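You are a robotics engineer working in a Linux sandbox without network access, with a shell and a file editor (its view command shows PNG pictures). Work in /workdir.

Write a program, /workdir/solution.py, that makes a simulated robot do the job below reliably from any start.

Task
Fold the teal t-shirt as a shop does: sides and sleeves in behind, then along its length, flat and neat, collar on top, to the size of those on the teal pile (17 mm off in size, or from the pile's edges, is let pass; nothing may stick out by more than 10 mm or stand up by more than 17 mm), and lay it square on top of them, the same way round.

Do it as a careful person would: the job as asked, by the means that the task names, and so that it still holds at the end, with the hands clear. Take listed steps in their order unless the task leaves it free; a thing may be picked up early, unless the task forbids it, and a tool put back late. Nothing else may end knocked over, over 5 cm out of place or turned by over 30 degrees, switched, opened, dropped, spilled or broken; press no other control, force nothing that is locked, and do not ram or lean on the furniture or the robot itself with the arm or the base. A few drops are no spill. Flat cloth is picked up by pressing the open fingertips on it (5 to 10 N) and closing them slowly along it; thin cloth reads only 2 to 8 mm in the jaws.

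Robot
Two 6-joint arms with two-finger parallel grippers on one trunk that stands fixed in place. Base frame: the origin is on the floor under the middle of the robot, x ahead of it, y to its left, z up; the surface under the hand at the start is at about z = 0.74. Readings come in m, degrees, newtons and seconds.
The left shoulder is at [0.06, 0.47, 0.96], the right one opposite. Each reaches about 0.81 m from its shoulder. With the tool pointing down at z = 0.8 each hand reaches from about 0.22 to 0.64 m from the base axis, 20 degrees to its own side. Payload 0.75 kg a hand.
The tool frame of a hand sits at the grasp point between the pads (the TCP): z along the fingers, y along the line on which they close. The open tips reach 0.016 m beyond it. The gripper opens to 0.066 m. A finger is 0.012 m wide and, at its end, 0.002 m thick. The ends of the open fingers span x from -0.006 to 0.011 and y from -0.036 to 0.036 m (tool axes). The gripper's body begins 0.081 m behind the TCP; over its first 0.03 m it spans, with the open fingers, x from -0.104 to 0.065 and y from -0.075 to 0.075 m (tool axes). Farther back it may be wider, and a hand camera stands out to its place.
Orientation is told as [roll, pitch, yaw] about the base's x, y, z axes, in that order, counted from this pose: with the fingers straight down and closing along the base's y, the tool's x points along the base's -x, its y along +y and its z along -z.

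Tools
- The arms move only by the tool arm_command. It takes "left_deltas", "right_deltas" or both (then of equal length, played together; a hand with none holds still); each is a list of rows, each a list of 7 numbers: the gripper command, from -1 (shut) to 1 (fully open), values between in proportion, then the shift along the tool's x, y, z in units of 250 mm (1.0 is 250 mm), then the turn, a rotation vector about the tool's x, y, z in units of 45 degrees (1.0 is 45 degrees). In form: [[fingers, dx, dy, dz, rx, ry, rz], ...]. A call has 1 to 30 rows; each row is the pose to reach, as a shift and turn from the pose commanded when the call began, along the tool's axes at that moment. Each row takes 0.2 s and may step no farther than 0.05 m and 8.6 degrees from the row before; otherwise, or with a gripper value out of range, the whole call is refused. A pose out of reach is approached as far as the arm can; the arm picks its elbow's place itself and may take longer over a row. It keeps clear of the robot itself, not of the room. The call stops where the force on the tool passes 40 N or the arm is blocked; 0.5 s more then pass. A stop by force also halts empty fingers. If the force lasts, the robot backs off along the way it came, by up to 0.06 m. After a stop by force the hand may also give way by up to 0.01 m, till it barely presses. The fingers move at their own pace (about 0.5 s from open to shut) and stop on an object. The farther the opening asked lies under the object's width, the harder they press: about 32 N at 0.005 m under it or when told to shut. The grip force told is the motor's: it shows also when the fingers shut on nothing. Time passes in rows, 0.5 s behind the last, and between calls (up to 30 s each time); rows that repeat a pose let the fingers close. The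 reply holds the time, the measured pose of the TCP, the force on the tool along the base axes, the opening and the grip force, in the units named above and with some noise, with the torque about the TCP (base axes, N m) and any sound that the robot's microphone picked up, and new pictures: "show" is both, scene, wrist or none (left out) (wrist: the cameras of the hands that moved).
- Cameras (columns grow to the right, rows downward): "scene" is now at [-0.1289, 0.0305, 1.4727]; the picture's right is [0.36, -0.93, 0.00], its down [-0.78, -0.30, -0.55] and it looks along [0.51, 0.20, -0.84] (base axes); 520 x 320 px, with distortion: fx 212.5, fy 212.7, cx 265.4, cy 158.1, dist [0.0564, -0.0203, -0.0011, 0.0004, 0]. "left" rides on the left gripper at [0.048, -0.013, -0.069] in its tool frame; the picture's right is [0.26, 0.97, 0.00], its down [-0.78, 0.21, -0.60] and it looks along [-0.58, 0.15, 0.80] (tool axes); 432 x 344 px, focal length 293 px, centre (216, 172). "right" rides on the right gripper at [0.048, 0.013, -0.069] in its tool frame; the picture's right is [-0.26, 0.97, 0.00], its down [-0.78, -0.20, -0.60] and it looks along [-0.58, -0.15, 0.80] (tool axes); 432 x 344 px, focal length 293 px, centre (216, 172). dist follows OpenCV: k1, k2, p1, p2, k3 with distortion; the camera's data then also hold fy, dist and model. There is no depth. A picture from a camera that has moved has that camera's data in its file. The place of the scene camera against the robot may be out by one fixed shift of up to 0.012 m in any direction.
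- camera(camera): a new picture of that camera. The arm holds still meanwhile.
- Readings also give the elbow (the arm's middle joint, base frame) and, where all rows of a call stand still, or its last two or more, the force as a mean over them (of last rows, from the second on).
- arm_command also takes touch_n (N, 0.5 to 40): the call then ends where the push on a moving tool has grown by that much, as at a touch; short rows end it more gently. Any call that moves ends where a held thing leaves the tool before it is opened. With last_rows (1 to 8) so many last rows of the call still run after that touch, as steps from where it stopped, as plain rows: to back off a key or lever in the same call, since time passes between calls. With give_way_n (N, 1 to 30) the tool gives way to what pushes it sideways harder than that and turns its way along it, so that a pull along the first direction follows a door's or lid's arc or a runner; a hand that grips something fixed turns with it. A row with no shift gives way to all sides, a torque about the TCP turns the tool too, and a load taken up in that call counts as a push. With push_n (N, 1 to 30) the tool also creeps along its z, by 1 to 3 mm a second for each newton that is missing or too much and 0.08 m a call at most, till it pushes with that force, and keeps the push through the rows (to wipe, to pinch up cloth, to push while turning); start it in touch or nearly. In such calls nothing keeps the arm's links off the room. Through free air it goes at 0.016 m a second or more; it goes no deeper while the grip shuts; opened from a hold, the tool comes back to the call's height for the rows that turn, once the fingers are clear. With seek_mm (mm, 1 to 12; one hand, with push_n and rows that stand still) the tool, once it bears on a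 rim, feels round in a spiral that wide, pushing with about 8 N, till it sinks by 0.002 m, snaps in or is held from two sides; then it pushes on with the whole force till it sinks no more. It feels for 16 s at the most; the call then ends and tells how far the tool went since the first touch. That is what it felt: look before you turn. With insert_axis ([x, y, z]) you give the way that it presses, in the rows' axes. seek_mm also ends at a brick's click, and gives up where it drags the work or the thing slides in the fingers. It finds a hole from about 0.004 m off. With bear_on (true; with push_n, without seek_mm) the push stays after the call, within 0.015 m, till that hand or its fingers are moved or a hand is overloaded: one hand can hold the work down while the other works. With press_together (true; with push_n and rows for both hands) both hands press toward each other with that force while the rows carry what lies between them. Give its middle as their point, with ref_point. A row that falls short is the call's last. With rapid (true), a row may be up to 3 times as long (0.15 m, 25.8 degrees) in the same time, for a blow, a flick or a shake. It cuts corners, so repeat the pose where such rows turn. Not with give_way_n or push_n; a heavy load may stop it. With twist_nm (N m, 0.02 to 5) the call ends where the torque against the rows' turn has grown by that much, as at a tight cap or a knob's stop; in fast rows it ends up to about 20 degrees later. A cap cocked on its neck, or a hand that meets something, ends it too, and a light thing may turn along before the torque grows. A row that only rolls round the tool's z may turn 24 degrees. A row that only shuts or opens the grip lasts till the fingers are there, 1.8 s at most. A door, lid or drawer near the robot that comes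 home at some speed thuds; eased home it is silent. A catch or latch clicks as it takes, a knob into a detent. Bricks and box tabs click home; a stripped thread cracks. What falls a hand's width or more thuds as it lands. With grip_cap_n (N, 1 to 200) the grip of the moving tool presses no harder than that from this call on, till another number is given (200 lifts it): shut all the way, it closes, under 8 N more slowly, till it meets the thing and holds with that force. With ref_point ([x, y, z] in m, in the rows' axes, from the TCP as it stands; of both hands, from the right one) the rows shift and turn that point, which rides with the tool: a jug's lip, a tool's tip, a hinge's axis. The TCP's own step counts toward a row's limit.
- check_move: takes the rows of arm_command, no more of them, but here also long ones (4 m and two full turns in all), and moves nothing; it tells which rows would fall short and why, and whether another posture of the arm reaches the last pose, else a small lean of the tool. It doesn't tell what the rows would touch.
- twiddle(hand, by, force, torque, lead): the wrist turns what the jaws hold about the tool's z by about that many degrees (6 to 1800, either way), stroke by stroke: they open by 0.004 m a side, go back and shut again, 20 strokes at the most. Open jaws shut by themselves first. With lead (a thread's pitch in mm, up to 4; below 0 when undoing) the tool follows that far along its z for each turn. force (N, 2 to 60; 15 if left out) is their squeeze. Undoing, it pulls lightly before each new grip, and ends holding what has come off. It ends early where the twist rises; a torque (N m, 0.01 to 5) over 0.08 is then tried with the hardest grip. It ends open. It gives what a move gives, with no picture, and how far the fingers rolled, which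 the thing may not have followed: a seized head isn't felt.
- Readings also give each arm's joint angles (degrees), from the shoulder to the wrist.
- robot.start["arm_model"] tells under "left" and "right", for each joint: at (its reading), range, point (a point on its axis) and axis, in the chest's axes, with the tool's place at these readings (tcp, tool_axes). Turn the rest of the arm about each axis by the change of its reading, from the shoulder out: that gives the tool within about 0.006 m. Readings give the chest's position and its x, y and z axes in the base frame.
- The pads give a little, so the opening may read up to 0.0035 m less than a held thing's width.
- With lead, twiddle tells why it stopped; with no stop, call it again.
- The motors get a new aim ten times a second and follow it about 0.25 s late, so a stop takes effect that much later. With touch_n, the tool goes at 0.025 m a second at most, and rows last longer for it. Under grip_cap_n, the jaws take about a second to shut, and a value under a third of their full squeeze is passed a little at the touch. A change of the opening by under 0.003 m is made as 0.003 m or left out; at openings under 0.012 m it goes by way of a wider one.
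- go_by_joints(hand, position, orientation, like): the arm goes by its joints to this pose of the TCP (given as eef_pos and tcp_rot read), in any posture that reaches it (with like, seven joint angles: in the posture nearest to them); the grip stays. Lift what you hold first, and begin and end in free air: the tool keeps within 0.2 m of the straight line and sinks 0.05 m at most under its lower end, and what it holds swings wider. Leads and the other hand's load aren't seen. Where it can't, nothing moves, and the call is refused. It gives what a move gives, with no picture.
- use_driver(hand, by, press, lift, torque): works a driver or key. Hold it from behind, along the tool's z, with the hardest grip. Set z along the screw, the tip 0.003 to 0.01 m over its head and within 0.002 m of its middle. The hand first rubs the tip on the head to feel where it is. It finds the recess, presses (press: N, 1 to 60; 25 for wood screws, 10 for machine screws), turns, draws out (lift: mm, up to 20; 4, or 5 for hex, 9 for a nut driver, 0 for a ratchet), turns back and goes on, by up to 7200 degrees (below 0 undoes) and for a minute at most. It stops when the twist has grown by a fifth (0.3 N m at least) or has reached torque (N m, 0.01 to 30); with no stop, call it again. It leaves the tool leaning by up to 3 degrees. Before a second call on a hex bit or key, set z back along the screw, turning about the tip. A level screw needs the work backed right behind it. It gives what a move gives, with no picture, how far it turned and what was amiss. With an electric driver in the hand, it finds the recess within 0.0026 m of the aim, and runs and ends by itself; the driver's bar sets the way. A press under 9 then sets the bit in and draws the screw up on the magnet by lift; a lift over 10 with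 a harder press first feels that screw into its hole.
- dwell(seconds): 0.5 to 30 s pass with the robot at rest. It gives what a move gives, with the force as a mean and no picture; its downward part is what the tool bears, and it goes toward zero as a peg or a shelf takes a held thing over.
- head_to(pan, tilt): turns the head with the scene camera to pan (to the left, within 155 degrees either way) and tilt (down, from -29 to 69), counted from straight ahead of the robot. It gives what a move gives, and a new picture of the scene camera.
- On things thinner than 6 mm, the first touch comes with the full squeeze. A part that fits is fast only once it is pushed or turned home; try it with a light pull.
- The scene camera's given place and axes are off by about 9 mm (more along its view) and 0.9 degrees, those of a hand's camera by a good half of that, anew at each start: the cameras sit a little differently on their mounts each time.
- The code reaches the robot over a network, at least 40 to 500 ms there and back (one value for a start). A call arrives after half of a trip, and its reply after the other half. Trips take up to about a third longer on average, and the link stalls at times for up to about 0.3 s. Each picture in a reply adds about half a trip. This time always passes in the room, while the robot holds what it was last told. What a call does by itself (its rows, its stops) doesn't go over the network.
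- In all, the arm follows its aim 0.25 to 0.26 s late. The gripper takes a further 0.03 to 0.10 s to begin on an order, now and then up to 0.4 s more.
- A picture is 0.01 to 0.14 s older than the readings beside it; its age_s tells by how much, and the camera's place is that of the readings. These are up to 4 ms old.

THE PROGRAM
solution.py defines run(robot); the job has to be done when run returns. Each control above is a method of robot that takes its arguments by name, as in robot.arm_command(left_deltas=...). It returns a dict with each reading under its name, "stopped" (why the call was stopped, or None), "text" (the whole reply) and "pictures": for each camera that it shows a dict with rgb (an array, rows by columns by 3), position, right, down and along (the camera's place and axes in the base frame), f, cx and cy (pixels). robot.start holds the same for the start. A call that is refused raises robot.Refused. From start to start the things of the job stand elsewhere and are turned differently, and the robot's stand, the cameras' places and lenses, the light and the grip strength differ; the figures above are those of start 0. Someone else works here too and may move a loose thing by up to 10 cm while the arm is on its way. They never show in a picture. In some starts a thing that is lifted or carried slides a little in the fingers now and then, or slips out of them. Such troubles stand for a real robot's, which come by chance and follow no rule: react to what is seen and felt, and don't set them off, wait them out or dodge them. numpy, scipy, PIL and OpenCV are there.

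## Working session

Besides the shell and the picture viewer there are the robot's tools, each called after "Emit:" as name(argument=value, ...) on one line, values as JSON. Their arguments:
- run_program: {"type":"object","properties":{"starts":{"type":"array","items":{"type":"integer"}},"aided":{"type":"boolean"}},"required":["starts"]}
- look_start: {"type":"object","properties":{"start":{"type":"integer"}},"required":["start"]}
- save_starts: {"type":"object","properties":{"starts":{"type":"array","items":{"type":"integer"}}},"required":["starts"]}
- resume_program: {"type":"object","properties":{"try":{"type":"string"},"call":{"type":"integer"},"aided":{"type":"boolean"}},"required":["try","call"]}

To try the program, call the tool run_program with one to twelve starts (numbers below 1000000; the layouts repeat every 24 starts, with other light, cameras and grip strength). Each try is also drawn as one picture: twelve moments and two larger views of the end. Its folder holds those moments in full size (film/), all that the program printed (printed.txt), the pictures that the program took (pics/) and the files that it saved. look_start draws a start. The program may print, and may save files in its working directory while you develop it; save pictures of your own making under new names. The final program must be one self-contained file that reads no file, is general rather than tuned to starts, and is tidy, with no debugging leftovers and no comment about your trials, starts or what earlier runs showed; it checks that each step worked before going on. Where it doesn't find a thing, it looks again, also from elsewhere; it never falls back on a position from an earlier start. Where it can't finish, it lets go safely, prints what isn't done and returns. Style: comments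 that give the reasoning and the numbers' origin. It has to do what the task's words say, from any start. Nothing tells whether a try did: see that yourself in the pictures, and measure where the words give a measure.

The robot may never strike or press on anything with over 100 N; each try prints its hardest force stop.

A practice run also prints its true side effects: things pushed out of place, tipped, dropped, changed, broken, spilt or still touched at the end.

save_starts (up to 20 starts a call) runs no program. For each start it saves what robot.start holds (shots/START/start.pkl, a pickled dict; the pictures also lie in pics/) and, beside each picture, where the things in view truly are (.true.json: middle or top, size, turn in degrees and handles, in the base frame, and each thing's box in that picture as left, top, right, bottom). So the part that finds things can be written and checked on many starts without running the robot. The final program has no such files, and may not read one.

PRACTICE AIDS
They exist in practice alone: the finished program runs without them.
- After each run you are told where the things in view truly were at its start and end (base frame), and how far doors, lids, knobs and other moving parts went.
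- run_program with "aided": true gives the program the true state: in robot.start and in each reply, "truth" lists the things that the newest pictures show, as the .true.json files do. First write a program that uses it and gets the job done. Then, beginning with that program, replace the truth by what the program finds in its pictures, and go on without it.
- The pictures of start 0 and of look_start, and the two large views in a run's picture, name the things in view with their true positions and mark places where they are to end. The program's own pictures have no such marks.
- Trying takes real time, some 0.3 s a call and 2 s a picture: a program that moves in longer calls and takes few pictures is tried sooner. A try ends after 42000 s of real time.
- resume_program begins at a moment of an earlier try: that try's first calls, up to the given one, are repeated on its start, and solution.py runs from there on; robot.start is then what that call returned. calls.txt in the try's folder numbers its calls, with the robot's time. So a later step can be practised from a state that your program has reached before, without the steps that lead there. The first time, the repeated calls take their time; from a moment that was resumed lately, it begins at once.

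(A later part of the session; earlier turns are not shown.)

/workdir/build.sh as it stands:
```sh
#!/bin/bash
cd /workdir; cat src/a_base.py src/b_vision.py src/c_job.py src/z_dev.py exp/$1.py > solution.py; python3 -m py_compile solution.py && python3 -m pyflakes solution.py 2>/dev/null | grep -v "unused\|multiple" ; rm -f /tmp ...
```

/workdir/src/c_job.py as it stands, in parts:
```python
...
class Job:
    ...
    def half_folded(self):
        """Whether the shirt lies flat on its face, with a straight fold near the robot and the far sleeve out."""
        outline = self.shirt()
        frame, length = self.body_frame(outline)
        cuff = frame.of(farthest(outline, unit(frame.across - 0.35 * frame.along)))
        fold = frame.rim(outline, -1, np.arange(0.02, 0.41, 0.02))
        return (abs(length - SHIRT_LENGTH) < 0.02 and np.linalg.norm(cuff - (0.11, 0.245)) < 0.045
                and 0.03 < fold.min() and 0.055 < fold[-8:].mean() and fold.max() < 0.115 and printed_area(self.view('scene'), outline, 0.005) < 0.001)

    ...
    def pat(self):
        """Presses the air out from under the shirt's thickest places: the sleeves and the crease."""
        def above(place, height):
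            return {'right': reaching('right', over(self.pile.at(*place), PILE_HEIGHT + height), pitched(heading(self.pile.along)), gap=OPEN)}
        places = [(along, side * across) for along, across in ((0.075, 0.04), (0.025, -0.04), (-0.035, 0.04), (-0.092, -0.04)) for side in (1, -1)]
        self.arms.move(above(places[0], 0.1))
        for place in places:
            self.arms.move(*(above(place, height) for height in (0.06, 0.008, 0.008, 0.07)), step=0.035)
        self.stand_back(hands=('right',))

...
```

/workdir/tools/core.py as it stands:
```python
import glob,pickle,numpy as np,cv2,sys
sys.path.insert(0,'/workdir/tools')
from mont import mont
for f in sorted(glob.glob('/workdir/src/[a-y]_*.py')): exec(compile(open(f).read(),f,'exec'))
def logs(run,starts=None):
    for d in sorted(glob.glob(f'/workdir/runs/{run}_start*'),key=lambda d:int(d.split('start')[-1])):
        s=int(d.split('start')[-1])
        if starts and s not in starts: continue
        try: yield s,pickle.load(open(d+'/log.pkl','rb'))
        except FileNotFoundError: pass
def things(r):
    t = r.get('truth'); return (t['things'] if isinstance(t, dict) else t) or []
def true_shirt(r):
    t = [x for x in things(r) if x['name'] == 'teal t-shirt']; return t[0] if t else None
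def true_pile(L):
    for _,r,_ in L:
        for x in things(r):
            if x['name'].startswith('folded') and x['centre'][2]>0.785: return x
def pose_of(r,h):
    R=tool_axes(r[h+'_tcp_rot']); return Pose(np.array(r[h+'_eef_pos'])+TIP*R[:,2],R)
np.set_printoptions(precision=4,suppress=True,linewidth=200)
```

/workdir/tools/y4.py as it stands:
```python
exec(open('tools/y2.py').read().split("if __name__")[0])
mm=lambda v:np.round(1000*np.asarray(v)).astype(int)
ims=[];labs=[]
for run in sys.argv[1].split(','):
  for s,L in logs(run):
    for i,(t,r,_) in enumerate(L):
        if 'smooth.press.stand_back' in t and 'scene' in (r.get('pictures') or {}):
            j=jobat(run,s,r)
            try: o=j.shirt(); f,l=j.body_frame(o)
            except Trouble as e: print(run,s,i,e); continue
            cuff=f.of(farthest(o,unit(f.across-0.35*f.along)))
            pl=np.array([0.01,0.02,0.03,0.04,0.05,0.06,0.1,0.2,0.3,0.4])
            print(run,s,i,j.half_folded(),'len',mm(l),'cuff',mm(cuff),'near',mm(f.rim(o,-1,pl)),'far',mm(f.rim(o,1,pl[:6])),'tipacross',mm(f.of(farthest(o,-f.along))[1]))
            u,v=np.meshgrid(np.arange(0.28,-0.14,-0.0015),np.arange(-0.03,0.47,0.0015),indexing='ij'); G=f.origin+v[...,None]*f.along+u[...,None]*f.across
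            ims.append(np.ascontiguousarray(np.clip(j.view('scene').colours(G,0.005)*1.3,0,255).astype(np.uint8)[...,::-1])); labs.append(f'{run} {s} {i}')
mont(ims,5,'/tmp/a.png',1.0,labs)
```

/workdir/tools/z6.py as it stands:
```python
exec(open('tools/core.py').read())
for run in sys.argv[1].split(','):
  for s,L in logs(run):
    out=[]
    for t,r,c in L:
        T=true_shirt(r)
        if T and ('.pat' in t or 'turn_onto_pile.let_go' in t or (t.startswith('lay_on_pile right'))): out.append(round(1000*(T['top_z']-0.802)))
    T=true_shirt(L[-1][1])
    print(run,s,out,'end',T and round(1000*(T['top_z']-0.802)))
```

```bash
cd /workdir && python3 tools/z6.py 086; cat tools/z7.py; python3 tools/z7.py 086; grep -A3 "lay_on_pile.pat" runs/086_start204/log.txt | head -60
```

```text
086 200 [42, 42, 41, 41, 40, 38, 34, 34, 34, 34, 34] end 34
086 201 [40, 40, 39, 39, 33, 33, 33, 33, 32, 32, 32] end 33
086 202 [36, 36, 35, 34, 33, 33, 33, 32, 30, 30, 30] end 31
086 203 [38, 38, 38, 36, 36, 36, 36, 35, 32, 32, 32] end 32
086 204 [39, 39, 39, 39, 38, 38, 38, 38, 38, 38, 38] end 37
086 205 [33, 33, 33, 32, 32, 32, 31, 31, 28, 29, 29] end 28
086 206 [43, 43, 43, 43, 42, 42, 41, 41, 41, 40, 40] end 40
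086 207 [] end -35
086 208 [34, 34, 34, 33, 33, 33, 33, 32, 32, 29, 29] end 29
086 209 [42, 42, 41, 42, 37, 37, 38, 38, 38, 37, 37] end 35
086 210 [35, 35, 35, 35, 35, 35, 36, 35, 35, 29, 29] end 30
086 211 [38, 38, 39, 39, 39, 39, 39, 39, 39, 38, 38] end 40
# close views of the pile with the laid shirt from the scene camera at the end of the pats, and from the hand during them
exec(open('tools/core.py').read())
ims=[];labs=[]
for run in sys.argv[1].split(','):
  for s,L in logs(run,list(map(int,sys.argv[2].split(','))) if len(sys.argv)>2 else None):
    k=[i for i,(t,r,_) in enumerate(L) if 'pat.stand_back' in t]
    if not k: continue
    for i in (k[-1],len(L)-1):
        while 'scene' not in (L[i][1].get('pictures') or {}): i-=1
        r=L[i][1]; V=View(r['pictures']['scene']); T=true_shirt(r); u,v=V.pixels(np.array(T['centre'])).astype(int)
        im=cv2.getRectSubPix(np.ascontiguousarray(r['pictures']['scene']['rgb'][...,::-1]),(90,80),(int(u),int(v)+5))
        ims.append(cv2.resize(im,None,fx=3.5,fy=3.5,interpolation=cv2.INTER_CUBIC)); labs.append(f"{s} top {round(1000*(T['top_z']-0.802))}")
mont(ims,6,'/tmp/a.png',1.0,labs)
[77] lay_on_pile.pat right t=256.8 real=4082  
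     right tip [0.4572, -0.1759, 0.8978] [-1.0, 0.4, -7.7] err [1, -6, -4] F [-2.1, -1.8, -0.3] gap 0.0661  
     shirt [[0.486, -0.113, 0.8], [0.428, -0.268, 0.819], [0.429, -0.137, 0.823], [0.4, -0.234, 0.83]] [0.477, -0.184, 0.804] 0.841
[78] lay_on_pile.pat right t=258.9 real=4115  
     right tip [0.453, -0.1782, 0.8547] [-1.8, 1.3, -7.9] err [-3, -8, -17] F [-0.1, -0.3, -0.9] gap 0.0661  
     shirt [[0.487, -0.113, 0.8], [0.428, -0.268, 0.819], [0.428, -0.137, 0.822], [0.4, -0.234, 0.829]] [0.476, -0.187, 0.804] 0.841
[79] lay_on_pile.pat right t=261.2 real=4161  
     right tip [0.4419, -0.2549, 0.8577] [-1.5, 1.4, -7.9] err [-3, -6, -14] F [0.4, 0.8, -0.4] gap 0.0661  
     shirt [[0.487, -0.113, 0.8], [0.427, -0.269, 0.82], [0.428, -0.137, 0.822], [0.399, -0.234, 0.829]] [0.477, -0.187, 0.804] 0.841
[80] lay_on_pile.pat right t=263.2 real=4214  
     right tip [0.3919, -0.2482, 0.8601] [-1.5, 1.1, -7.8] err [-4, -6, -12] F [0.5, 0.8, -0.4] gap 0.0661  
     shirt [[0.487, -0.113, 0.8], [0.427, -0.27, 0.821], [0.428, -0.138, 0.822], [0.401, -0.235, 0.823]] [0.477, -0.187, 0.804] 0.84
[81] lay_on_pile.pat right t=265.5 real=4252  
     right tip [0.4032, -0.1697, 0.8555] [-1.8, 1.1, -7.7] err [-3, -6, -16] F [0.3, 0.2, -1.7] gap 0.0661  
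     shirt [[0.487, -0.113, 0.8], [0.427, -0.27, 0.821], [0.429, -0.138, 0.816], [0.401, -0.235, 0.824]] [0.478, -0.187, 0.804] 0.84
[82] lay_on_pile.pat right t=267.6 real=4288  
     right tip [0.3464, -0.1628, 0.8595] [-1.9, 0.9, -8.0] err [-1, -8, -12] F [0.3, 0.2, -0.9] gap 0.0661  
     shirt [[0.487, -0.113, 0.8], [0.427, -0.27, 0.821], [0.428, -0.138, 0.816], [0.4, -0.236, 0.824]] [0.478, -0.187, 0.804] 0.84
[83] lay_on_pile.pat right t=269.9 real=4320  
     right tip [0.333, -0.2397, 0.8619] [-1.5, 0.9, -8.1] err [-3, -5, -10] F [-0.5, -1.7, -0.6] gap 0.0661  
     shirt [[0.487, -0.113, 0.8], [0.427, -0.271, 0.821], [0.428, -0.138, 0.816], [0.4, -0.236, 0.824]] [0.478, -0.187, 0.804] 0.84
[84] lay_on_pile.pat right t=271.9 real=4357  
     right tip [0.2771, -0.2339, 0.863] [-1.6, 0.6, -8.1] err [-3, -7, -9] F [0.3, 0.1, -0.5] gap 0.0661  
     shirt [[0.487, -0.113, 0.8], [0.427, -0.271, 0.821], [0.428, -0.138, 0.816], [0.4, -0.236, 0.824]] [0.478, -0.187, 0.804] 0.84
[85] lay_on_pile.pat right t=274.2 real=4393  
     right tip [0.2893, -0.1561, 0.8597] [-2.0, 0.6, -8.1] err [-1, -9, -12] F [1.2, -1.2, -0.4] gap 0.0661  
     shirt [[0.487, -0.113, 0.8], [0.427, -0.271, 0.821], [0.428, -0.138, 0.816], [0.4, -0.236, 0.824]] [0.478, -0.187, 0.804] 0.84
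[86] lay_on_pile.pat.stand_back right t=276.7 real=4397  
     right tip [0.3, -0.4519, 1.1117] [0.0, -23.9, 19.4] err [0, -2, -8] F [0.0, 0.2, -0.9] gap 0.0661  
     shirt [[0.487, -0.113, 0.8], [0.427, -0.271, 0.821], [0.428, -0.138, 0.816], [0.4, -0.236, 0.824]] [0.478, -0.187, 0.804] 0.84
TELL patted [0.378, -0.198, 0.792] -99.0 [[-103, -79, 7], [95, -57, 31], [94, 101, -2], [-114, 83, 14]] 0.84
```

View /tmp/a.png

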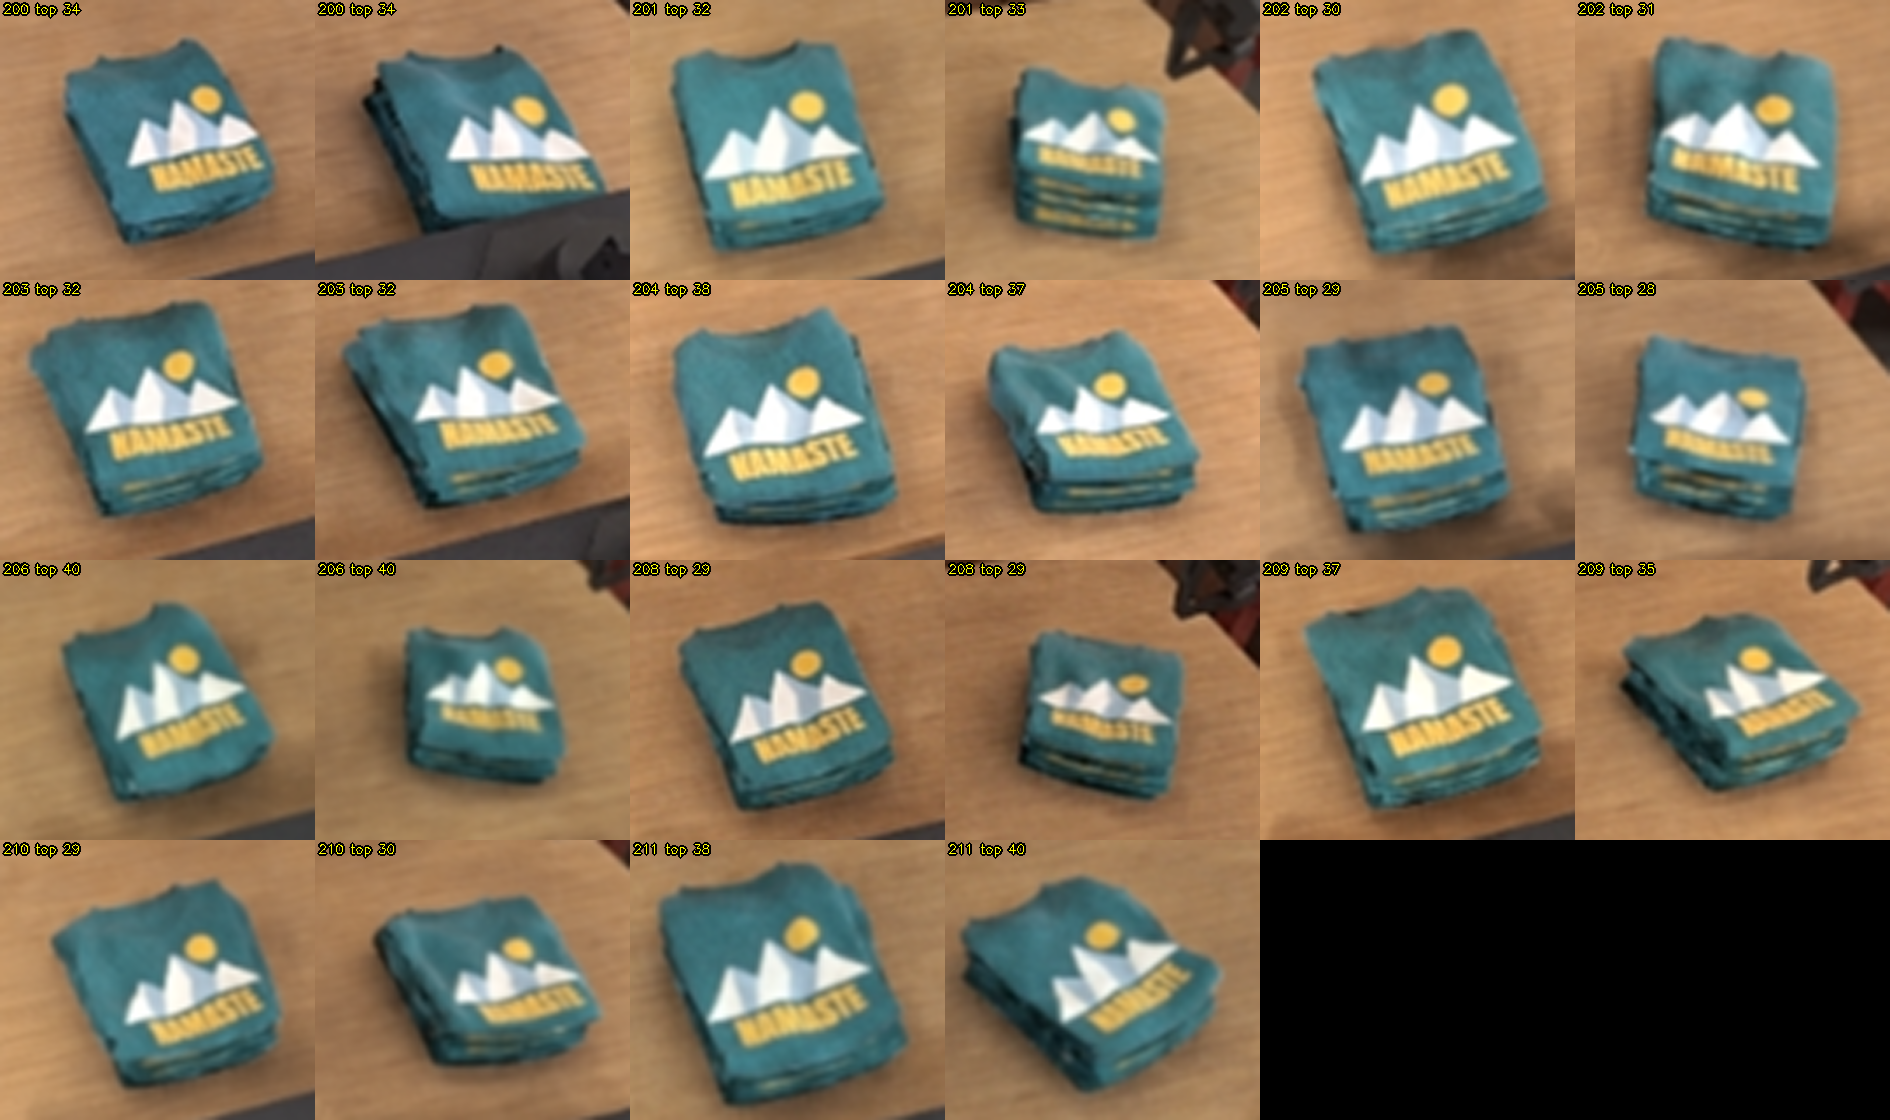

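```bash
cd /workdir && python3 - <<'EOF'
p='src/c_job.py'; s=open(p).read()
def rep(a,b):
    global s
    assert s.count(a)==1,(s.count(a),a)
    s=s.replace(a,b)
rep("""        places = [(along, side * across) for along, across in ((0.075, 0.04), (0.025, -0.04), (-0.035, 0.04), (-0.092, -0.04)) for side in (1, -1)]
""","""        rows = (0.095, 0.022), (0.06, -0.04), (0.02, 0.03), (-0.035, -0.04), (-0.092, 0.04)
        places = [(along, side * across) for along, across in rows for side in (1, -1)]
""")
rep("0.055 < fold[-8:].mean()","0.053 < fold[-8:].mean()")
open(p,'w').write(s)
EOF
python3 tools/dry8.py | tail -12; ./build.sh p5
```

```text
fetch_pile.slide.slide.press                       {'slack': 0.004, 'j7': 98.757, 'bend': 23.769, 'gap': 0.021, 'near': 0.245, 'low': 0.116}
fetch_pile.slide.slide.press.stand_back            {'slack': 0.004, 'j7': 75.938, 'bend': 30.703, 'gap': 0.044, 'near': 0.241, 'low': 0.16}
fetch_pile.true_up.push.press                      {'slack': 0.004, 'j7': 172.899, 'bend': 26.23, 'gap': 0.319, 'near': 0.213, 'low': 0.054}
fetch_pile.true_up.push.press.stand_back           {'slack': 0.005, 'j7': 172.768, 'bend': 29.914, 'gap': 0.319, 'near': 0.213, 'low': 0.069}
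look_down                                          {'slack': 0.041, 'j7': 132.368, 'bend': 67.392, 'gap': 0.48, 'near': 0.246, 'low': 0.352}
turn_onto_pile.pinch                               {'slack': 0.009, 'j7': 152.121, 'bend': 58.216, 'gap': 0.06, 'near': 0.253, 'low': 0.08}
turn_onto_pile.carry                               {'slack': 0.005, 'j7': 156.775, 'bend': 21.122, 'gap': 0.049, 'near': 0.315, 'low': 0.114}
turn_onto_pile.let_go.stand_back                   {'slack': 0.016, 'j7': 159.13, 'bend': 21.172, 'gap': 0.049, 'near': 0.239, 'low': 0.149}
pat                                                {'slack': 0.027, 'j7': 55.128, 'bend': 44.038, 'gap': 0.474, 'near': 0.264, 'low': 0.142}
pat.stand_back                                     {'slack': 0.04, 'j7': 42.419, 'bend': 58.878, 'gap': 0.576, 'near': 0.241, 'low': 0.235}
return_pile.push.press                             {'slack': 0.004, 'j7': 176.537, 'bend': 1.823, 'gap': 0.331, 'near': 0.21, 'low': 0.054}
return_pile.push.press.stand_back                  {'slack': 0.005, 'j7': 164.212, 'bend': 3.76, 'gap': 0.331, 'near': 0.211, 'low': 0.062}
```

Emit:
run_program(starts=[216,217,218,219,224,225,227,228,230,231,234,235], aided=true)

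```text
start 216: the program ran to its end; ended at 326 s after 106 calls; force stops 0; side effects: none; picture: runs/087_start216/film.png
truly, at the start (base frame, m): teal t-shirt middle [0.423, 0.073, 0.768], its own corners (two of the hem, then the upper outer ends) [[0.37, 0.112, 0.742], [0.367, 0.02, 0.742], [0.386, -0.016, 0.741], [0.41, 0.166, 0.741]], the middle of its top edge [0.51, 0.02, 0.742], 21% lying open; folded teal t-shirt middle [0.45, -0.392, 0.792], turned -94.0 degrees; folded teal t-shirt middle [0.453, -0.401, 0.771], turned -93.0 degrees; folded teal t-shirt middle [0.458, -0.397, 0.75], turned -95.0 degrees
truly, at the end (base frame, m): teal t-shirt middle [0.452, -0.388, 0.814], its own corners (two of the hem, then the upper outer ends) [[0.549, -0.368, 0.811], [0.52, -0.452, 0.81], [0.493, -0.36, 0.823], [0.481, -0.429, 0.816]], the middle of its top edge [0.554, -0.434, 0.804], 29% lying open; folded teal t-shirt middle [0.454, -0.39, 0.792], turned -103.0 degrees; folded teal t-shirt middle [0.457, -0.404, 0.771], turned -102.0 degrees; folded teal t-shirt middle [0.462, -0.403, 0.75], turned -102.0 degrees
Done: the shirt lies folded on the pile.

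start 217: the program ran to its end; ended at 304 s after 106 calls; force stops 0; side effects: none; picture: runs/087_start217/film.png
truly, at the start (base frame, m): teal t-shirt middle [0.398, 0.022, 0.768], its own corners (two of the hem, then the upper outer ends) [[0.335, 0.039, 0.742], [0.365, -0.048, 0.742], [0.395, -0.074, 0.741], [0.353, 0.104, 0.741]], the middle of its top edge [0.498, 0.003, 0.742], 21% lying open
truly, at the end (base frame, m): teal t-shirt middle [0.491, -0.492, 0.814], its own corners (two of the hem, then the upper outer ends) [[0.573, -0.443, 0.809], [0.582, -0.532, 0.812], [0.546, -0.486, 0.825], [0.527, -0.521, 0.813]], the middle of its top edge [0.599, -0.491, 0.804], 28% lying open; folded teal t-shirt middle [0.504, -0.495, 0.792], turned -89.0 degrees; folded teal t-shirt middle [0.511, -0.501, 0.771], turned -88.0 degrees; folded teal t-shirt middle [0.515, -0.497, 0.75], turned -89.0 degrees
Done: the shirt lies folded on the pile.

start 218: the program ran to its end; ended at 392 s after 125 calls; force stops 0; side effects: none; picture: runs/087_start218/film.png
truly, at the start (base frame, m): teal t-shirt middle [0.386, -0.03, 0.768], its own corners (two of the hem, then the upper outer ends) [[0.321, -0.022, 0.742], [0.363, -0.104, 0.742], [0.397, -0.125, 0.741], [0.329, 0.045, 0.741]], the middle of its top edge [0.487, -0.034, 0.742], 20% lying open; folded teal t-shirt middle [0.357, -0.592, 0.792], turned -117.0 degrees; folded teal t-shirt middle [0.356, -0.596, 0.771], turned -116.0 degrees; folded teal t-shirt middle [0.363, -0.593, 0.75], turned -119.0 degrees
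truly, at the end (base frame, m): teal t-shirt middle [0.35, -0.588, 0.814], its own corners (two of the hem, then the upper outer ends) [[0.455, -0.605, 0.807], [0.366, -0.689, 0.817], [0.383, -0.587, 0.822], [0.341, -0.642, 0.812]], the middle of its top edge [0.444, -0.651, 0.804], 28% lying open; folded teal t-shirt middle [0.352, -0.595, 0.792], turned -128.0 degrees; folded teal t-shirt middle [0.35, -0.601, 0.771], turned -127.0 degrees; folded teal t-shirt middle [0.357, -0.6, 0.75], turned -128.0 degrees
Done: the shirt lies folded on the pile.

start 219: the program ran to its end; ended at 342 s after 109 calls; force stops 0; side effects: none; picture: runs/087_start219/film.png
truly, at the start (base frame, m): teal t-shirt middle [0.446, -0.095, 0.768], its own corners (two of the hem, then the upper outer ends) [[0.388, -0.065, 0.742], [0.399, -0.156, 0.742], [0.423, -0.189, 0.741], [0.419, -0.006, 0.741]], the middle of its top edge [0.54, -0.134, 0.742], 21% lying open; folded teal t-shirt middle [0.444, -0.523, 0.792], turned -74.0 degrees; folded teal t-shirt middle [0.45, -0.527, 0.771], turned -73.0 degrees; folded teal t-shirt middle [0.454, -0.518, 0.75], turned -75.0 degrees
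truly, at the end (base frame, m): teal t-shirt middle [0.427, -0.537, 0.813], its own corners (two of the hem, then the upper outer ends) [[0.497, -0.452, 0.807], [0.522, -0.56, 0.807], [0.463, -0.491, 0.824], [0.467, -0.57, 0.822]], the middle of its top edge [0.536, -0.521, 0.804], 29% lying open; folded teal t-shirt middle [0.437, -0.532, 0.792], turned -72.0 degrees; folded teal t-shirt middle [0.444, -0.538, 0.771], turned -71.0 degrees; folded teal t-shirt middle [0.447, -0.531, 0.75], turned -72.0 degrees
Done: the shirt lies folded on the pile.

start 224: the program ran to its end; ended at 333 s after 109 calls; force stops 0; side effects: none; picture: runs/087_start224/film.png
truly, at the start (base frame, m): teal t-shirt middle [0.381, -0.036, 0.768], its own corners (two of the hem, then the upper outer ends) [[0.33, 0.005, 0.742], [0.321, -0.086, 0.742], [0.338, -0.123, 0.741], [0.373, 0.057, 0.741]], the middle of its top edge [0.464, -0.095, 0.742], 20% lying open
truly, at the end (base frame, m): teal t-shirt middle [0.325, -0.509, 0.814], its own corners (two of the hem, then the upper outer ends) [[0.409, -0.441, 0.808], [0.411, -0.531, 0.819], [0.356, -0.452, 0.816], [0.342, -0.538, 0.817]], the middle of its top edge [0.43, -0.483, 0.804], 28% lying open; folded teal t-shirt middle [0.335, -0.508, 0.792], turned -72.0 degrees; folded teal t-shirt middle [0.343, -0.512, 0.771], turned -71.0 degrees; folded teal t-shirt middle [0.346, -0.503, 0.75], turned -72.0 degrees
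Done: the shirt lies folded on the pile.

start 225: the program ran to its end; ended at 451 s after 143 calls; force stops 0; side effects: none; picture: runs/087_start225/film.png
truly, at the start (base frame, m): teal t-shirt middle [0.358, -0.017, 0.768], its own corners (two of the hem, then the upper outer ends) [[0.307, 0.025, 0.742], [0.298, -0.067, 0.742], [0.315, -0.104, 0.741], [0.351, 0.076, 0.741]], the middle of its top edge [0.441, -0.076, 0.742], 21% lying open
truly, at the end (base frame, m): teal t-shirt middle [0.539, -0.577, 0.815], its own corners (two of the hem, then the upper outer ends) [[0.645, -0.572, 0.808], [0.576, -0.653, 0.817], [0.609, -0.562, 0.821], [0.537, -0.636, 0.821]], the middle of its top edge [0.644, -0.606, 0.804], 27% lying open; folded teal t-shirt middle [0.551, -0.583, 0.792], turned -114.0 degrees
Done: the shirt lies folded on the pile.

start 227: the program ran to its end; ended at 331 s after 108 calls; force stops 1, the hardest at 40 N; side effects: none; picture: runs/087_start227/film.png
truly, at the start (base frame, m): teal t-shirt middle [0.446, 0.076, 0.768], its own corners (two of the hem, then the upper outer ends) [[0.381, 0.069, 0.742], [0.44, -0.001, 0.742], [0.478, -0.015, 0.741], [0.375, 0.136, 0.741]], the middle of its top edge [0.546, 0.095, 0.742], 20% lying open; folded teal t-shirt middle [0.354, -0.384, 0.792], turned -82.0 degrees; folded teal t-shirt middle [0.36, -0.385, 0.771], turned -81.0 degrees; folded teal t-shirt middle [0.365, -0.379, 0.75], turned -83.0 degrees
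truly, at the end (base frame, m): teal t-shirt middle [0.36, -0.4, 0.814], its own corners (two of the hem, then the upper outer ends) [[0.462, -0.331, 0.806], [0.434, -0.451, 0.807], [0.411, -0.363, 0.818], [0.401, -0.429, 0.815]], the middle of its top edge [0.469, -0.43, 0.804], 29% lying open; folded teal t-shirt middle [0.36, -0.4, 0.792], turned -92.0 degrees; folded teal t-shirt middle [0.364, -0.404, 0.771], turned -90.0 degrees; folded teal t-shirt middle [0.369, -0.4, 0.75], turned -92.0 degrees
Done: the shirt lies folded on the pile.

start 228: the program ran to its end; ended at 410 s after 134 calls; force stops 0; side effects: none; picture: runs/087_start228/film.png
truly, at the start (base frame, m): teal t-shirt middle [0.519, 0.007, 0.768], its own corners (two of the hem, then the upper outer ends) [[0.463, 0.041, 0.742], [0.469, -0.051, 0.742], [0.491, -0.085, 0.741], [0.497, 0.098, 0.741]], the middle of its top edge [0.611, -0.037, 0.742], 20% lying open
truly, at the end (base frame, m): teal t-shirt middle [0.478, -0.459, 0.814], its own corners (two of the hem, then the upper outer ends) [[0.566, -0.438, 0.808], [0.553, -0.517, 0.812], [0.521, -0.45, 0.828], [0.494, -0.506, 0.817]], the middle of its top edge [0.59, -0.473, 0.804], 28% lying open; folded teal t-shirt middle [0.479, -0.47, 0.792], turned -100.0 degrees; folded teal t-shirt middle [0.481, -0.484, 0.771], turned -99.0 degrees; folded teal t-shirt middle [0.486, -0.478, 0.75], turned -101.0 degrees
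Done: the shirt lies folded on the pile.

start 230: the program ran to its end; ended at 372 s after 127 calls; force stops 0; side effects: none; picture: runs/087_start230/film.png
truly, at the start (base frame, m): teal t-shirt middle [0.485, 0.049, 0.768], its own corners (two of the hem, then the upper outer ends) [[0.42, 0.058, 0.742], [0.46, -0.024, 0.742], [0.493, -0.047, 0.741], [0.43, 0.125, 0.741]], the middle of its top edge [0.586, 0.041, 0.742], 20% lying open
truly, at the end (base frame, m): teal t-shirt middle [0.471, -0.487, 0.815], its own corners (two of the hem, then the upper outer ends) [[0.567, -0.503, 0.807], [0.501, -0.572, 0.815], [0.541, -0.46, 0.827], [0.474, -0.55, 0.821]], the middle of its top edge [0.574, -0.536, 0.804], 27% lying open; folded teal t-shirt middle [0.477, -0.493, 0.792], turned -123.0 degrees; folded teal t-shirt middle [0.475, -0.5, 0.771], turned -123.0 degrees; folded teal t-shirt middle [0.48, -0.501, 0.75], turned -123.0 degrees
Done: the shirt lies folded on the pile.

start 231: the program ran to its end; ended at 494 s after 140 calls; force stops 0; side effects: none; picture: runs/087_start231/film.png
truly, at the start (base frame, m): teal t-shirt middle [0.474, -0.141, 0.768], its own corners (two of the hem, then the upper outer ends) [[0.409, -0.131, 0.742], [0.448, -0.214, 0.742], [0.481, -0.237, 0.741], [0.42, -0.064, 0.741]], the middle of its top edge [0.575, -0.15, 0.742], 21% lying open
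truly, at the end (base frame, m): teal t-shirt middle [0.564, -0.614, 0.814], its own corners (two of the hem, then the upper outer ends) [[0.65, -0.63, 0.809], [0.6, -0.744, 0.808], [0.636, -0.598, 0.823], [0.58, -0.676, 0.812]], the middle of its top edge [0.659, -0.672, 0.804], 29% lying open
Done: the shirt lies folded on the pile.

start 234: the program ran to its end; ended at 308 s after 107 calls; force stops 0; side effects: none; picture: runs/087_start234/film.png
truly, at the start (base frame, m): teal t-shirt middle [0.395, -0.105, 0.768], its own corners (two of the hem, then the upper outer ends) [[0.33, -0.096, 0.742], [0.37, -0.178, 0.742], [0.404, -0.201, 0.741], [0.34, -0.029, 0.741]], the middle of its top edge [0.496, -0.112, 0.742], 21% lying open
truly, at the end (base frame, m): teal t-shirt middle [0.404, -0.533, 0.814], its own corners (two of the hem, then the upper outer ends) [[0.491, -0.508, 0.808], [0.492, -0.605, 0.807], [0.468, -0.485, 0.822], [0.428, -0.574, 0.82]], the middle of its top edge [0.512, -0.555, 0.804], 27% lying open; folded teal t-shirt middle [0.412, -0.53, 0.792], turned -95.0 degrees; folded teal t-shirt middle [0.417, -0.543, 0.771], turned -94.0 degrees; folded teal t-shirt middle [0.422, -0.54, 0.75], turned -95.0 degrees
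Done: the shirt lies folded on the pile.

start 235: the program ran to its end; ended at 317 s after 101 calls; force stops 0; side effects: none; picture: runs/087_start235/film.png
truly, at the start (base frame, m): teal t-shirt middle [0.407, 0.089, 0.768], its own corners (two of the hem, then the upper outer ends) [[0.342, 0.094, 0.742], [0.388, 0.014, 0.742], [0.423, -0.006, 0.741], [0.348, 0.161, 0.741]], the middle of its top edge [0.509, 0.089, 0.742], 20% lying open; folded teal t-shirt middle [0.428, -0.39, 0.792], turned -73.0 degrees; folded teal t-shirt middle [0.435, -0.395, 0.771], turned -72.0 degrees
truly, at the end (base frame, m): teal t-shirt middle [0.443, -0.404, 0.815], its own corners (two of the hem, then the upper outer ends) [[0.52, -0.296, 0.804], [0.536, -0.437, 0.808], [0.46, -0.352, 0.816], [0.486, -0.414, 0.815]], the middle of its top edge [0.553, -0.385, 0.804], 28% lying open; folded teal t-shirt middle [0.449, -0.404, 0.792], turned -70.0 degrees; folded teal t-shirt middle [0.456, -0.412, 0.771], turned -69.0 degrees; folded teal t-shirt middle [0.459, -0.404, 0.75], turned -70.0 degrees
Done: the shirt lies folded on the pile.
```

```bash
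cd /workdir; grep -H "MISHAP\|TROUBLE\|half_folded ->\|force\|blocked\|body" runs/087_start*/log.txt | grep -v body_frame | cut -c1-220; python3 tools/y4.py 087; cp /tmp/a.png /tmp/half.png; python3 tools/z6.py 087; python3 tools/y7.py 087 last | cut -c1-260; cp /tmp/a.png /tmp/laid.png
```

```text
runs/087_start216/log.txt:  > half_folded -> True
runs/087_start217/log.txt:  > half_folded -> True
runs/087_start218/log.txt:  > half_folded -> True
runs/087_start219/log.txt:  > half_folded -> True
runs/087_start224/log.txt:  > half_folded -> True
runs/087_start225/log.txt:  > half_folded -> False
runs/087_start225/log.txt:  > half_folded -> False
runs/087_start225/log.txt:  > half_folded -> True
runs/087_start227/log.txt:  > half_folded -> True
runs/087_start227/log.txt:[56] fetch_pile.slide.press! right t=166.7 real=2240 stopped in row 11 (right hand): the force on the tool passed its limit at 40 N (the readings are from after the stop); the commanded pose is 
runs/087_start228/log.txt:  > half_folded -> False
runs/087_start228/log.txt:  > half_folded -> False
runs/087_start228/log.txt:  > half_folded -> True
runs/087_start230/log.txt:  > half_folded -> True
runs/087_start231/log.txt:  > half_folded -> True
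runs/087_start234/log.txt:  > half_folded -> True
runs/087_start235/log.txt:  > half_folded -> True
087 216 29 True len 440 cuff [109 254] near [51 56 59 59 62 62 63 54 69 76] far [101 130 148 167 186 202] tipacross 61
087 217 29 True len 442 cuff [111 248] near [ 0 38 48 59 69 73 67 59 68 67] far [ 98 120 142 162 179 195] tipacross 65
087 218 29 True len 447 cuff [110 236] near [36 51 65 77 85 84 85 74 75 68] far [ 84 107 127 145 172 190] tipacross 58
087 219 29 True len 434 cuff [101 247] near [52 67 69 70 70 69 70 52 61 61] far [102 127 143 166 182 202] tipacross 59
087 224 29 True len 440 cuff [117 245] near [61 77 87 89 89 89 82 67 72 71] far [ 97 123 139 161 183 197] tipacross 54
087 225 29 False len 428 cuff [ 91 258] near [ 0  0  0  0  0 11 41 56 62 68] far [149 170 186 202 219 233] tipacross 105
087 225 42 False len 449 cuff [105 241] near [  0  82  96  97  99 101  97  86  84  77] far [ 78 100 131 153 169 192] tipacross 44
087 225 55 True len 451 cuff [108 243] near [67 86 96 99 99 99 97 88 88 79] far [ 77  98 120 139 165 182] tipacross 51
087 227 29 True len 438 cuff [105 250] near [45 49 51 54 56 58 61 56 61 62] far [101 125 145 163 186 204] tipacross 62
087 228 29 False len 363 cuff [ 54 255] near [ 0  0 18 22 27 29 42 56 70  0] far [216 226 235 244 256 256] tipacross 172
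087 228 42 False len 434 cuff [111 248] near [51 75 79 81 83 83 85 81 81 76] far [ 95 121 143 159 175 191] tipacross 62
087 228 55 True len 439 cuff [107 242] near [57 81 85 87 87 86 86 80 81 75] far [ 81 105 129 149 166 184] tipacross 54
087 230 29 True len 448 cuff [102 253] near [56 66 70 74 76 76 80 70 74 70] far [ 96 122 142 166 182 198] tipacross 58
087 231 34 True len 437 cuff [110 247] near [52 59 63 67 69 70 73 67 76 76] far [ 94 111 131 153 175 190] tipacross 58
087 234 29 True len 440 cuff [104 245] near [58 66 70 70 70 66 70 53 65 62] far [ 82 104 124 148 174 192] tipacross 50
087 235 29 True len 435 cuff [101 247] near [58 63 67 69 72 72 73 58 65 65] far [ 94 121 141 163 181 196] tipacross 50
087 216 [39, 39, 39, 39, 38, 38, 37, 34, 34, 33, 32, 32, 32] end 32
087 217 [40, 40, 40, 40, 39, 39, 38, 33, 32, 32, 32, 30, 30] end 30
087 218 [39, 39, 38, 38, 36, 36, 35, 31, 31, 31, 31, 31, 31] end 31
087 219 [38, 38, 38, 38, 37, 35, 34, 32, 32, 31, 31, 30, 30] end 30
087 224 [38, 38, 38, 39, 34, 34, 33, 33, 34, 35, 32, 32, 32] end 33
087 225 [42, 42, 42, 42, 38, 37, 36, 35, 34, 34, 32, 32, 32] end 34
087 227 [41, 41, 41, 41, 39, 39, 39, 37, 37, 37, 35, 32, 32] end 32
087 228 [38, 38, 38, 38, 36, 34, 33, 33, 33, 33, 32, 32, 32] end 33
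087 230 [43, 43, 43, 43, 43, 41, 40, 35, 34, 34, 34, 33, 33] end 33
087 231 [36, 36, 36, 36, 35, 35, 34, 34, 34, 33, 31, 31, 31] end 31
087 234 [37, 37, 37, 37, 36, 35, 35, 33, 33, 33, 31, 31, 31] end 31
087 235 [41, 41, 41, 41, 40, 41, 40, 36, 36, 36, 36, 36, 36] end 36
087 216 66 top -23 size [218 181] mid [-3 -3] over -1 print [0. 0. 0.] L [-14 -10 -10  -8  -7  -8  -7  -7 -32] R [ -9  -5  -5  -3  -3  -1  -2  -2 -32]
087 216 90 top 32 size [231 204] mid [4 0] over 8 print [ 11. -22.  -6.] L [-5 -3 -1  2  4  5  6  8 -6] R [-3  2  5  4  4  6  7  7  1]
087 217 72 top -23 size [221 182] mid [-1 -2] over -1 print [0. 0. 0.] L [-11  -9  -8  -6  -6  -6  -6  -6 -21] R [ -9  -5  -5  -3  -2  -1  -2  -2 -32]
087 217 96 top 30 size [239 211] mid [-7 -1] over 12 print [ 8. -7. -1.] L [ -2  -3  -7 -12 -14   9  10   8 -15] R [ -6  -3  -2   1   5   8  11   7 -28]
087 218 89 top -23 size [215 178] mid [-3 -2] over -4 print [0. 0. 0.] L [-14 -10 -10  -9  -8  -8  -8  -7 -36] R [-11  -7  -7  -6  -5  -4  -4  -5 -37]
087 218 113 top 31 size [229 200] mid [0 1] over 7 print [15.  0.  0.] L [-8 -7 -5 -1  3  5  7 -2 -6] R [ -7  -7  -5  -2   1   3   4   3 -29]
087 219 75 top -29 size [213 177] mid [-4 -3] over -3 print [0. 0. 0.] L [-16 -12 -12 -10  -9  -9  -9  -9 -40] R [-10  -7  -7  -5  -4  -3  -4  -4 -37]
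087 219 99 top 30 size [231 210] mid [-5 -6] over 17 print [  5. -14.  -5.] L [ -3  -5  -5  -2   1   4   2  -1 -19] R [ -9  -6  -3   2   9  14  17  16 -14]
087 224 75 top -28 size [219 182] mid [-1 -2] over -2 print [0. 0. 0.] L [-13 -10 -10  -7  -7  -6  -6  -5 -27] R [-11  -8  -7  -5  -4  -2  -2  -2 -29]
087 224 99 top 32 size [234 204] mid [-4 -3] over 11 print [ 1. -6. -3.] L [ 0 -1 -2 -2  0  1  2  4 -3] R [-13  -8  -3   1   4   5   8  11 -19]
087 225 105 top -26 size [220 183] mid [-3 -4] over 1 print [0. 0. 0.] L [-12  -8  -8  -7  -7  -7  -7  -7 -30] R [ -9  -4  -5  -3  -2   1   0   0 -33]
087 225 129 top 32 size [231 201] mid [-7  2] over 8 print [-2.  0.  5.] L [-13 -10  -7  -2   1   3   7   6 -23] R [ -6  -3  -2   0   1   4   4   2 -36]
087 227 75 top -27 size [222 183] mid [-1 -3] over 0 print [0. 0. 0.] L [-12  -8  -8  -7  -6  -6  -7  -6 -20] R [-11  -8  -7  -5  -3  -1  -2   0 -30]
087 227 99 top 32 size [242 205] mid [ 5 -4] over 12 print [ 18. -20.  -9.] L [-5  3 -1  0 -1  0  0  2 -4] R [-8 -5 -1  3  8 11 12 12  8]
087 228 98 top -24 size [218 180] mid [-1 -2] over -3 print [0. 0. 0.] L [-14 -10 -10  -8  -8  -6  -7  -6 -30] R [-11  -8  -7  -5  -3  -3  -4  -3 -35]
087 228 122 top 32 size [233 197] mid [2 5] over 9 print [15.  8.  1.] L [-2  2  3  6  7  8  8  8  6] R [-14 -11 -10  -8  -6  -5  -3  -2  -7]
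087 230 86 top -25 size [207 174] mid [-4 -2] over -6 print [0. 0. 0.] L [-94 -94 -13 -11 -11 -10 -12 -12 -45] R [-16 -11 -10  -9  -7  -6  -7  -7 -44]
087 230 110 top 33 size [220 177] mid [-3  0] over -1 print [13.  3.  5.] L [-21 -16 -14 -11 -14  -9  -8 -10 -24] R [-14 -10  -6  -8  -9  -8  -9  -9 -41]
087 231 96 top -21 size [219 186] mid [-1 -5] over 3 print [0. 0. 0.] L [-15 -10 -10  -8  -7  -7  -7  -7 -24] R [-10  -6  -5  -2  -1   2   1   3 -29]
087 231 120 top 31 size [241 213] mid [ 5 -2] over 14 print [15.  3. -6.] L [ 3  7  8  7  8 10 10  6  2] R [-14  -9  -7  -5   0   5   9  14  -4]
087 234 73 top -20 size [216 179] mid [-4 -3] over -2 print [0. 0. 0.] L [-13 -10 -10  -9  -8  -8  -8  -9 -38] R [-10  -7  -6  -5  -4  -2  -3  -3 -38]
087 234 97 top 31 size [230 198] mid [-4 -9] over 13 print [  5. -17.  -2.] L [-11  -8  -6  -7  -5  -4  -4  -6 -31] R [ -9  -6   0   2   4   7  10  13 -16]
087 235 69 top -28 size [213 178] mid [-3 -2] over -4 print [0. 0. 0.] L [-94 -94 -10  -9  -8  -8 -11 -11 -40] R [-12  -8  -8  -6  -5  -4  -4  -4 -38]
087 235 93 top 36 size [234 192] mid [-2 -1] over 4 print [ 10. -15.  -5.] L [ -7  -4  -6  -4  -7 -12   0   0  -5] R [-11 -10  -9  -6  -1   2   3   2 -16]
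```

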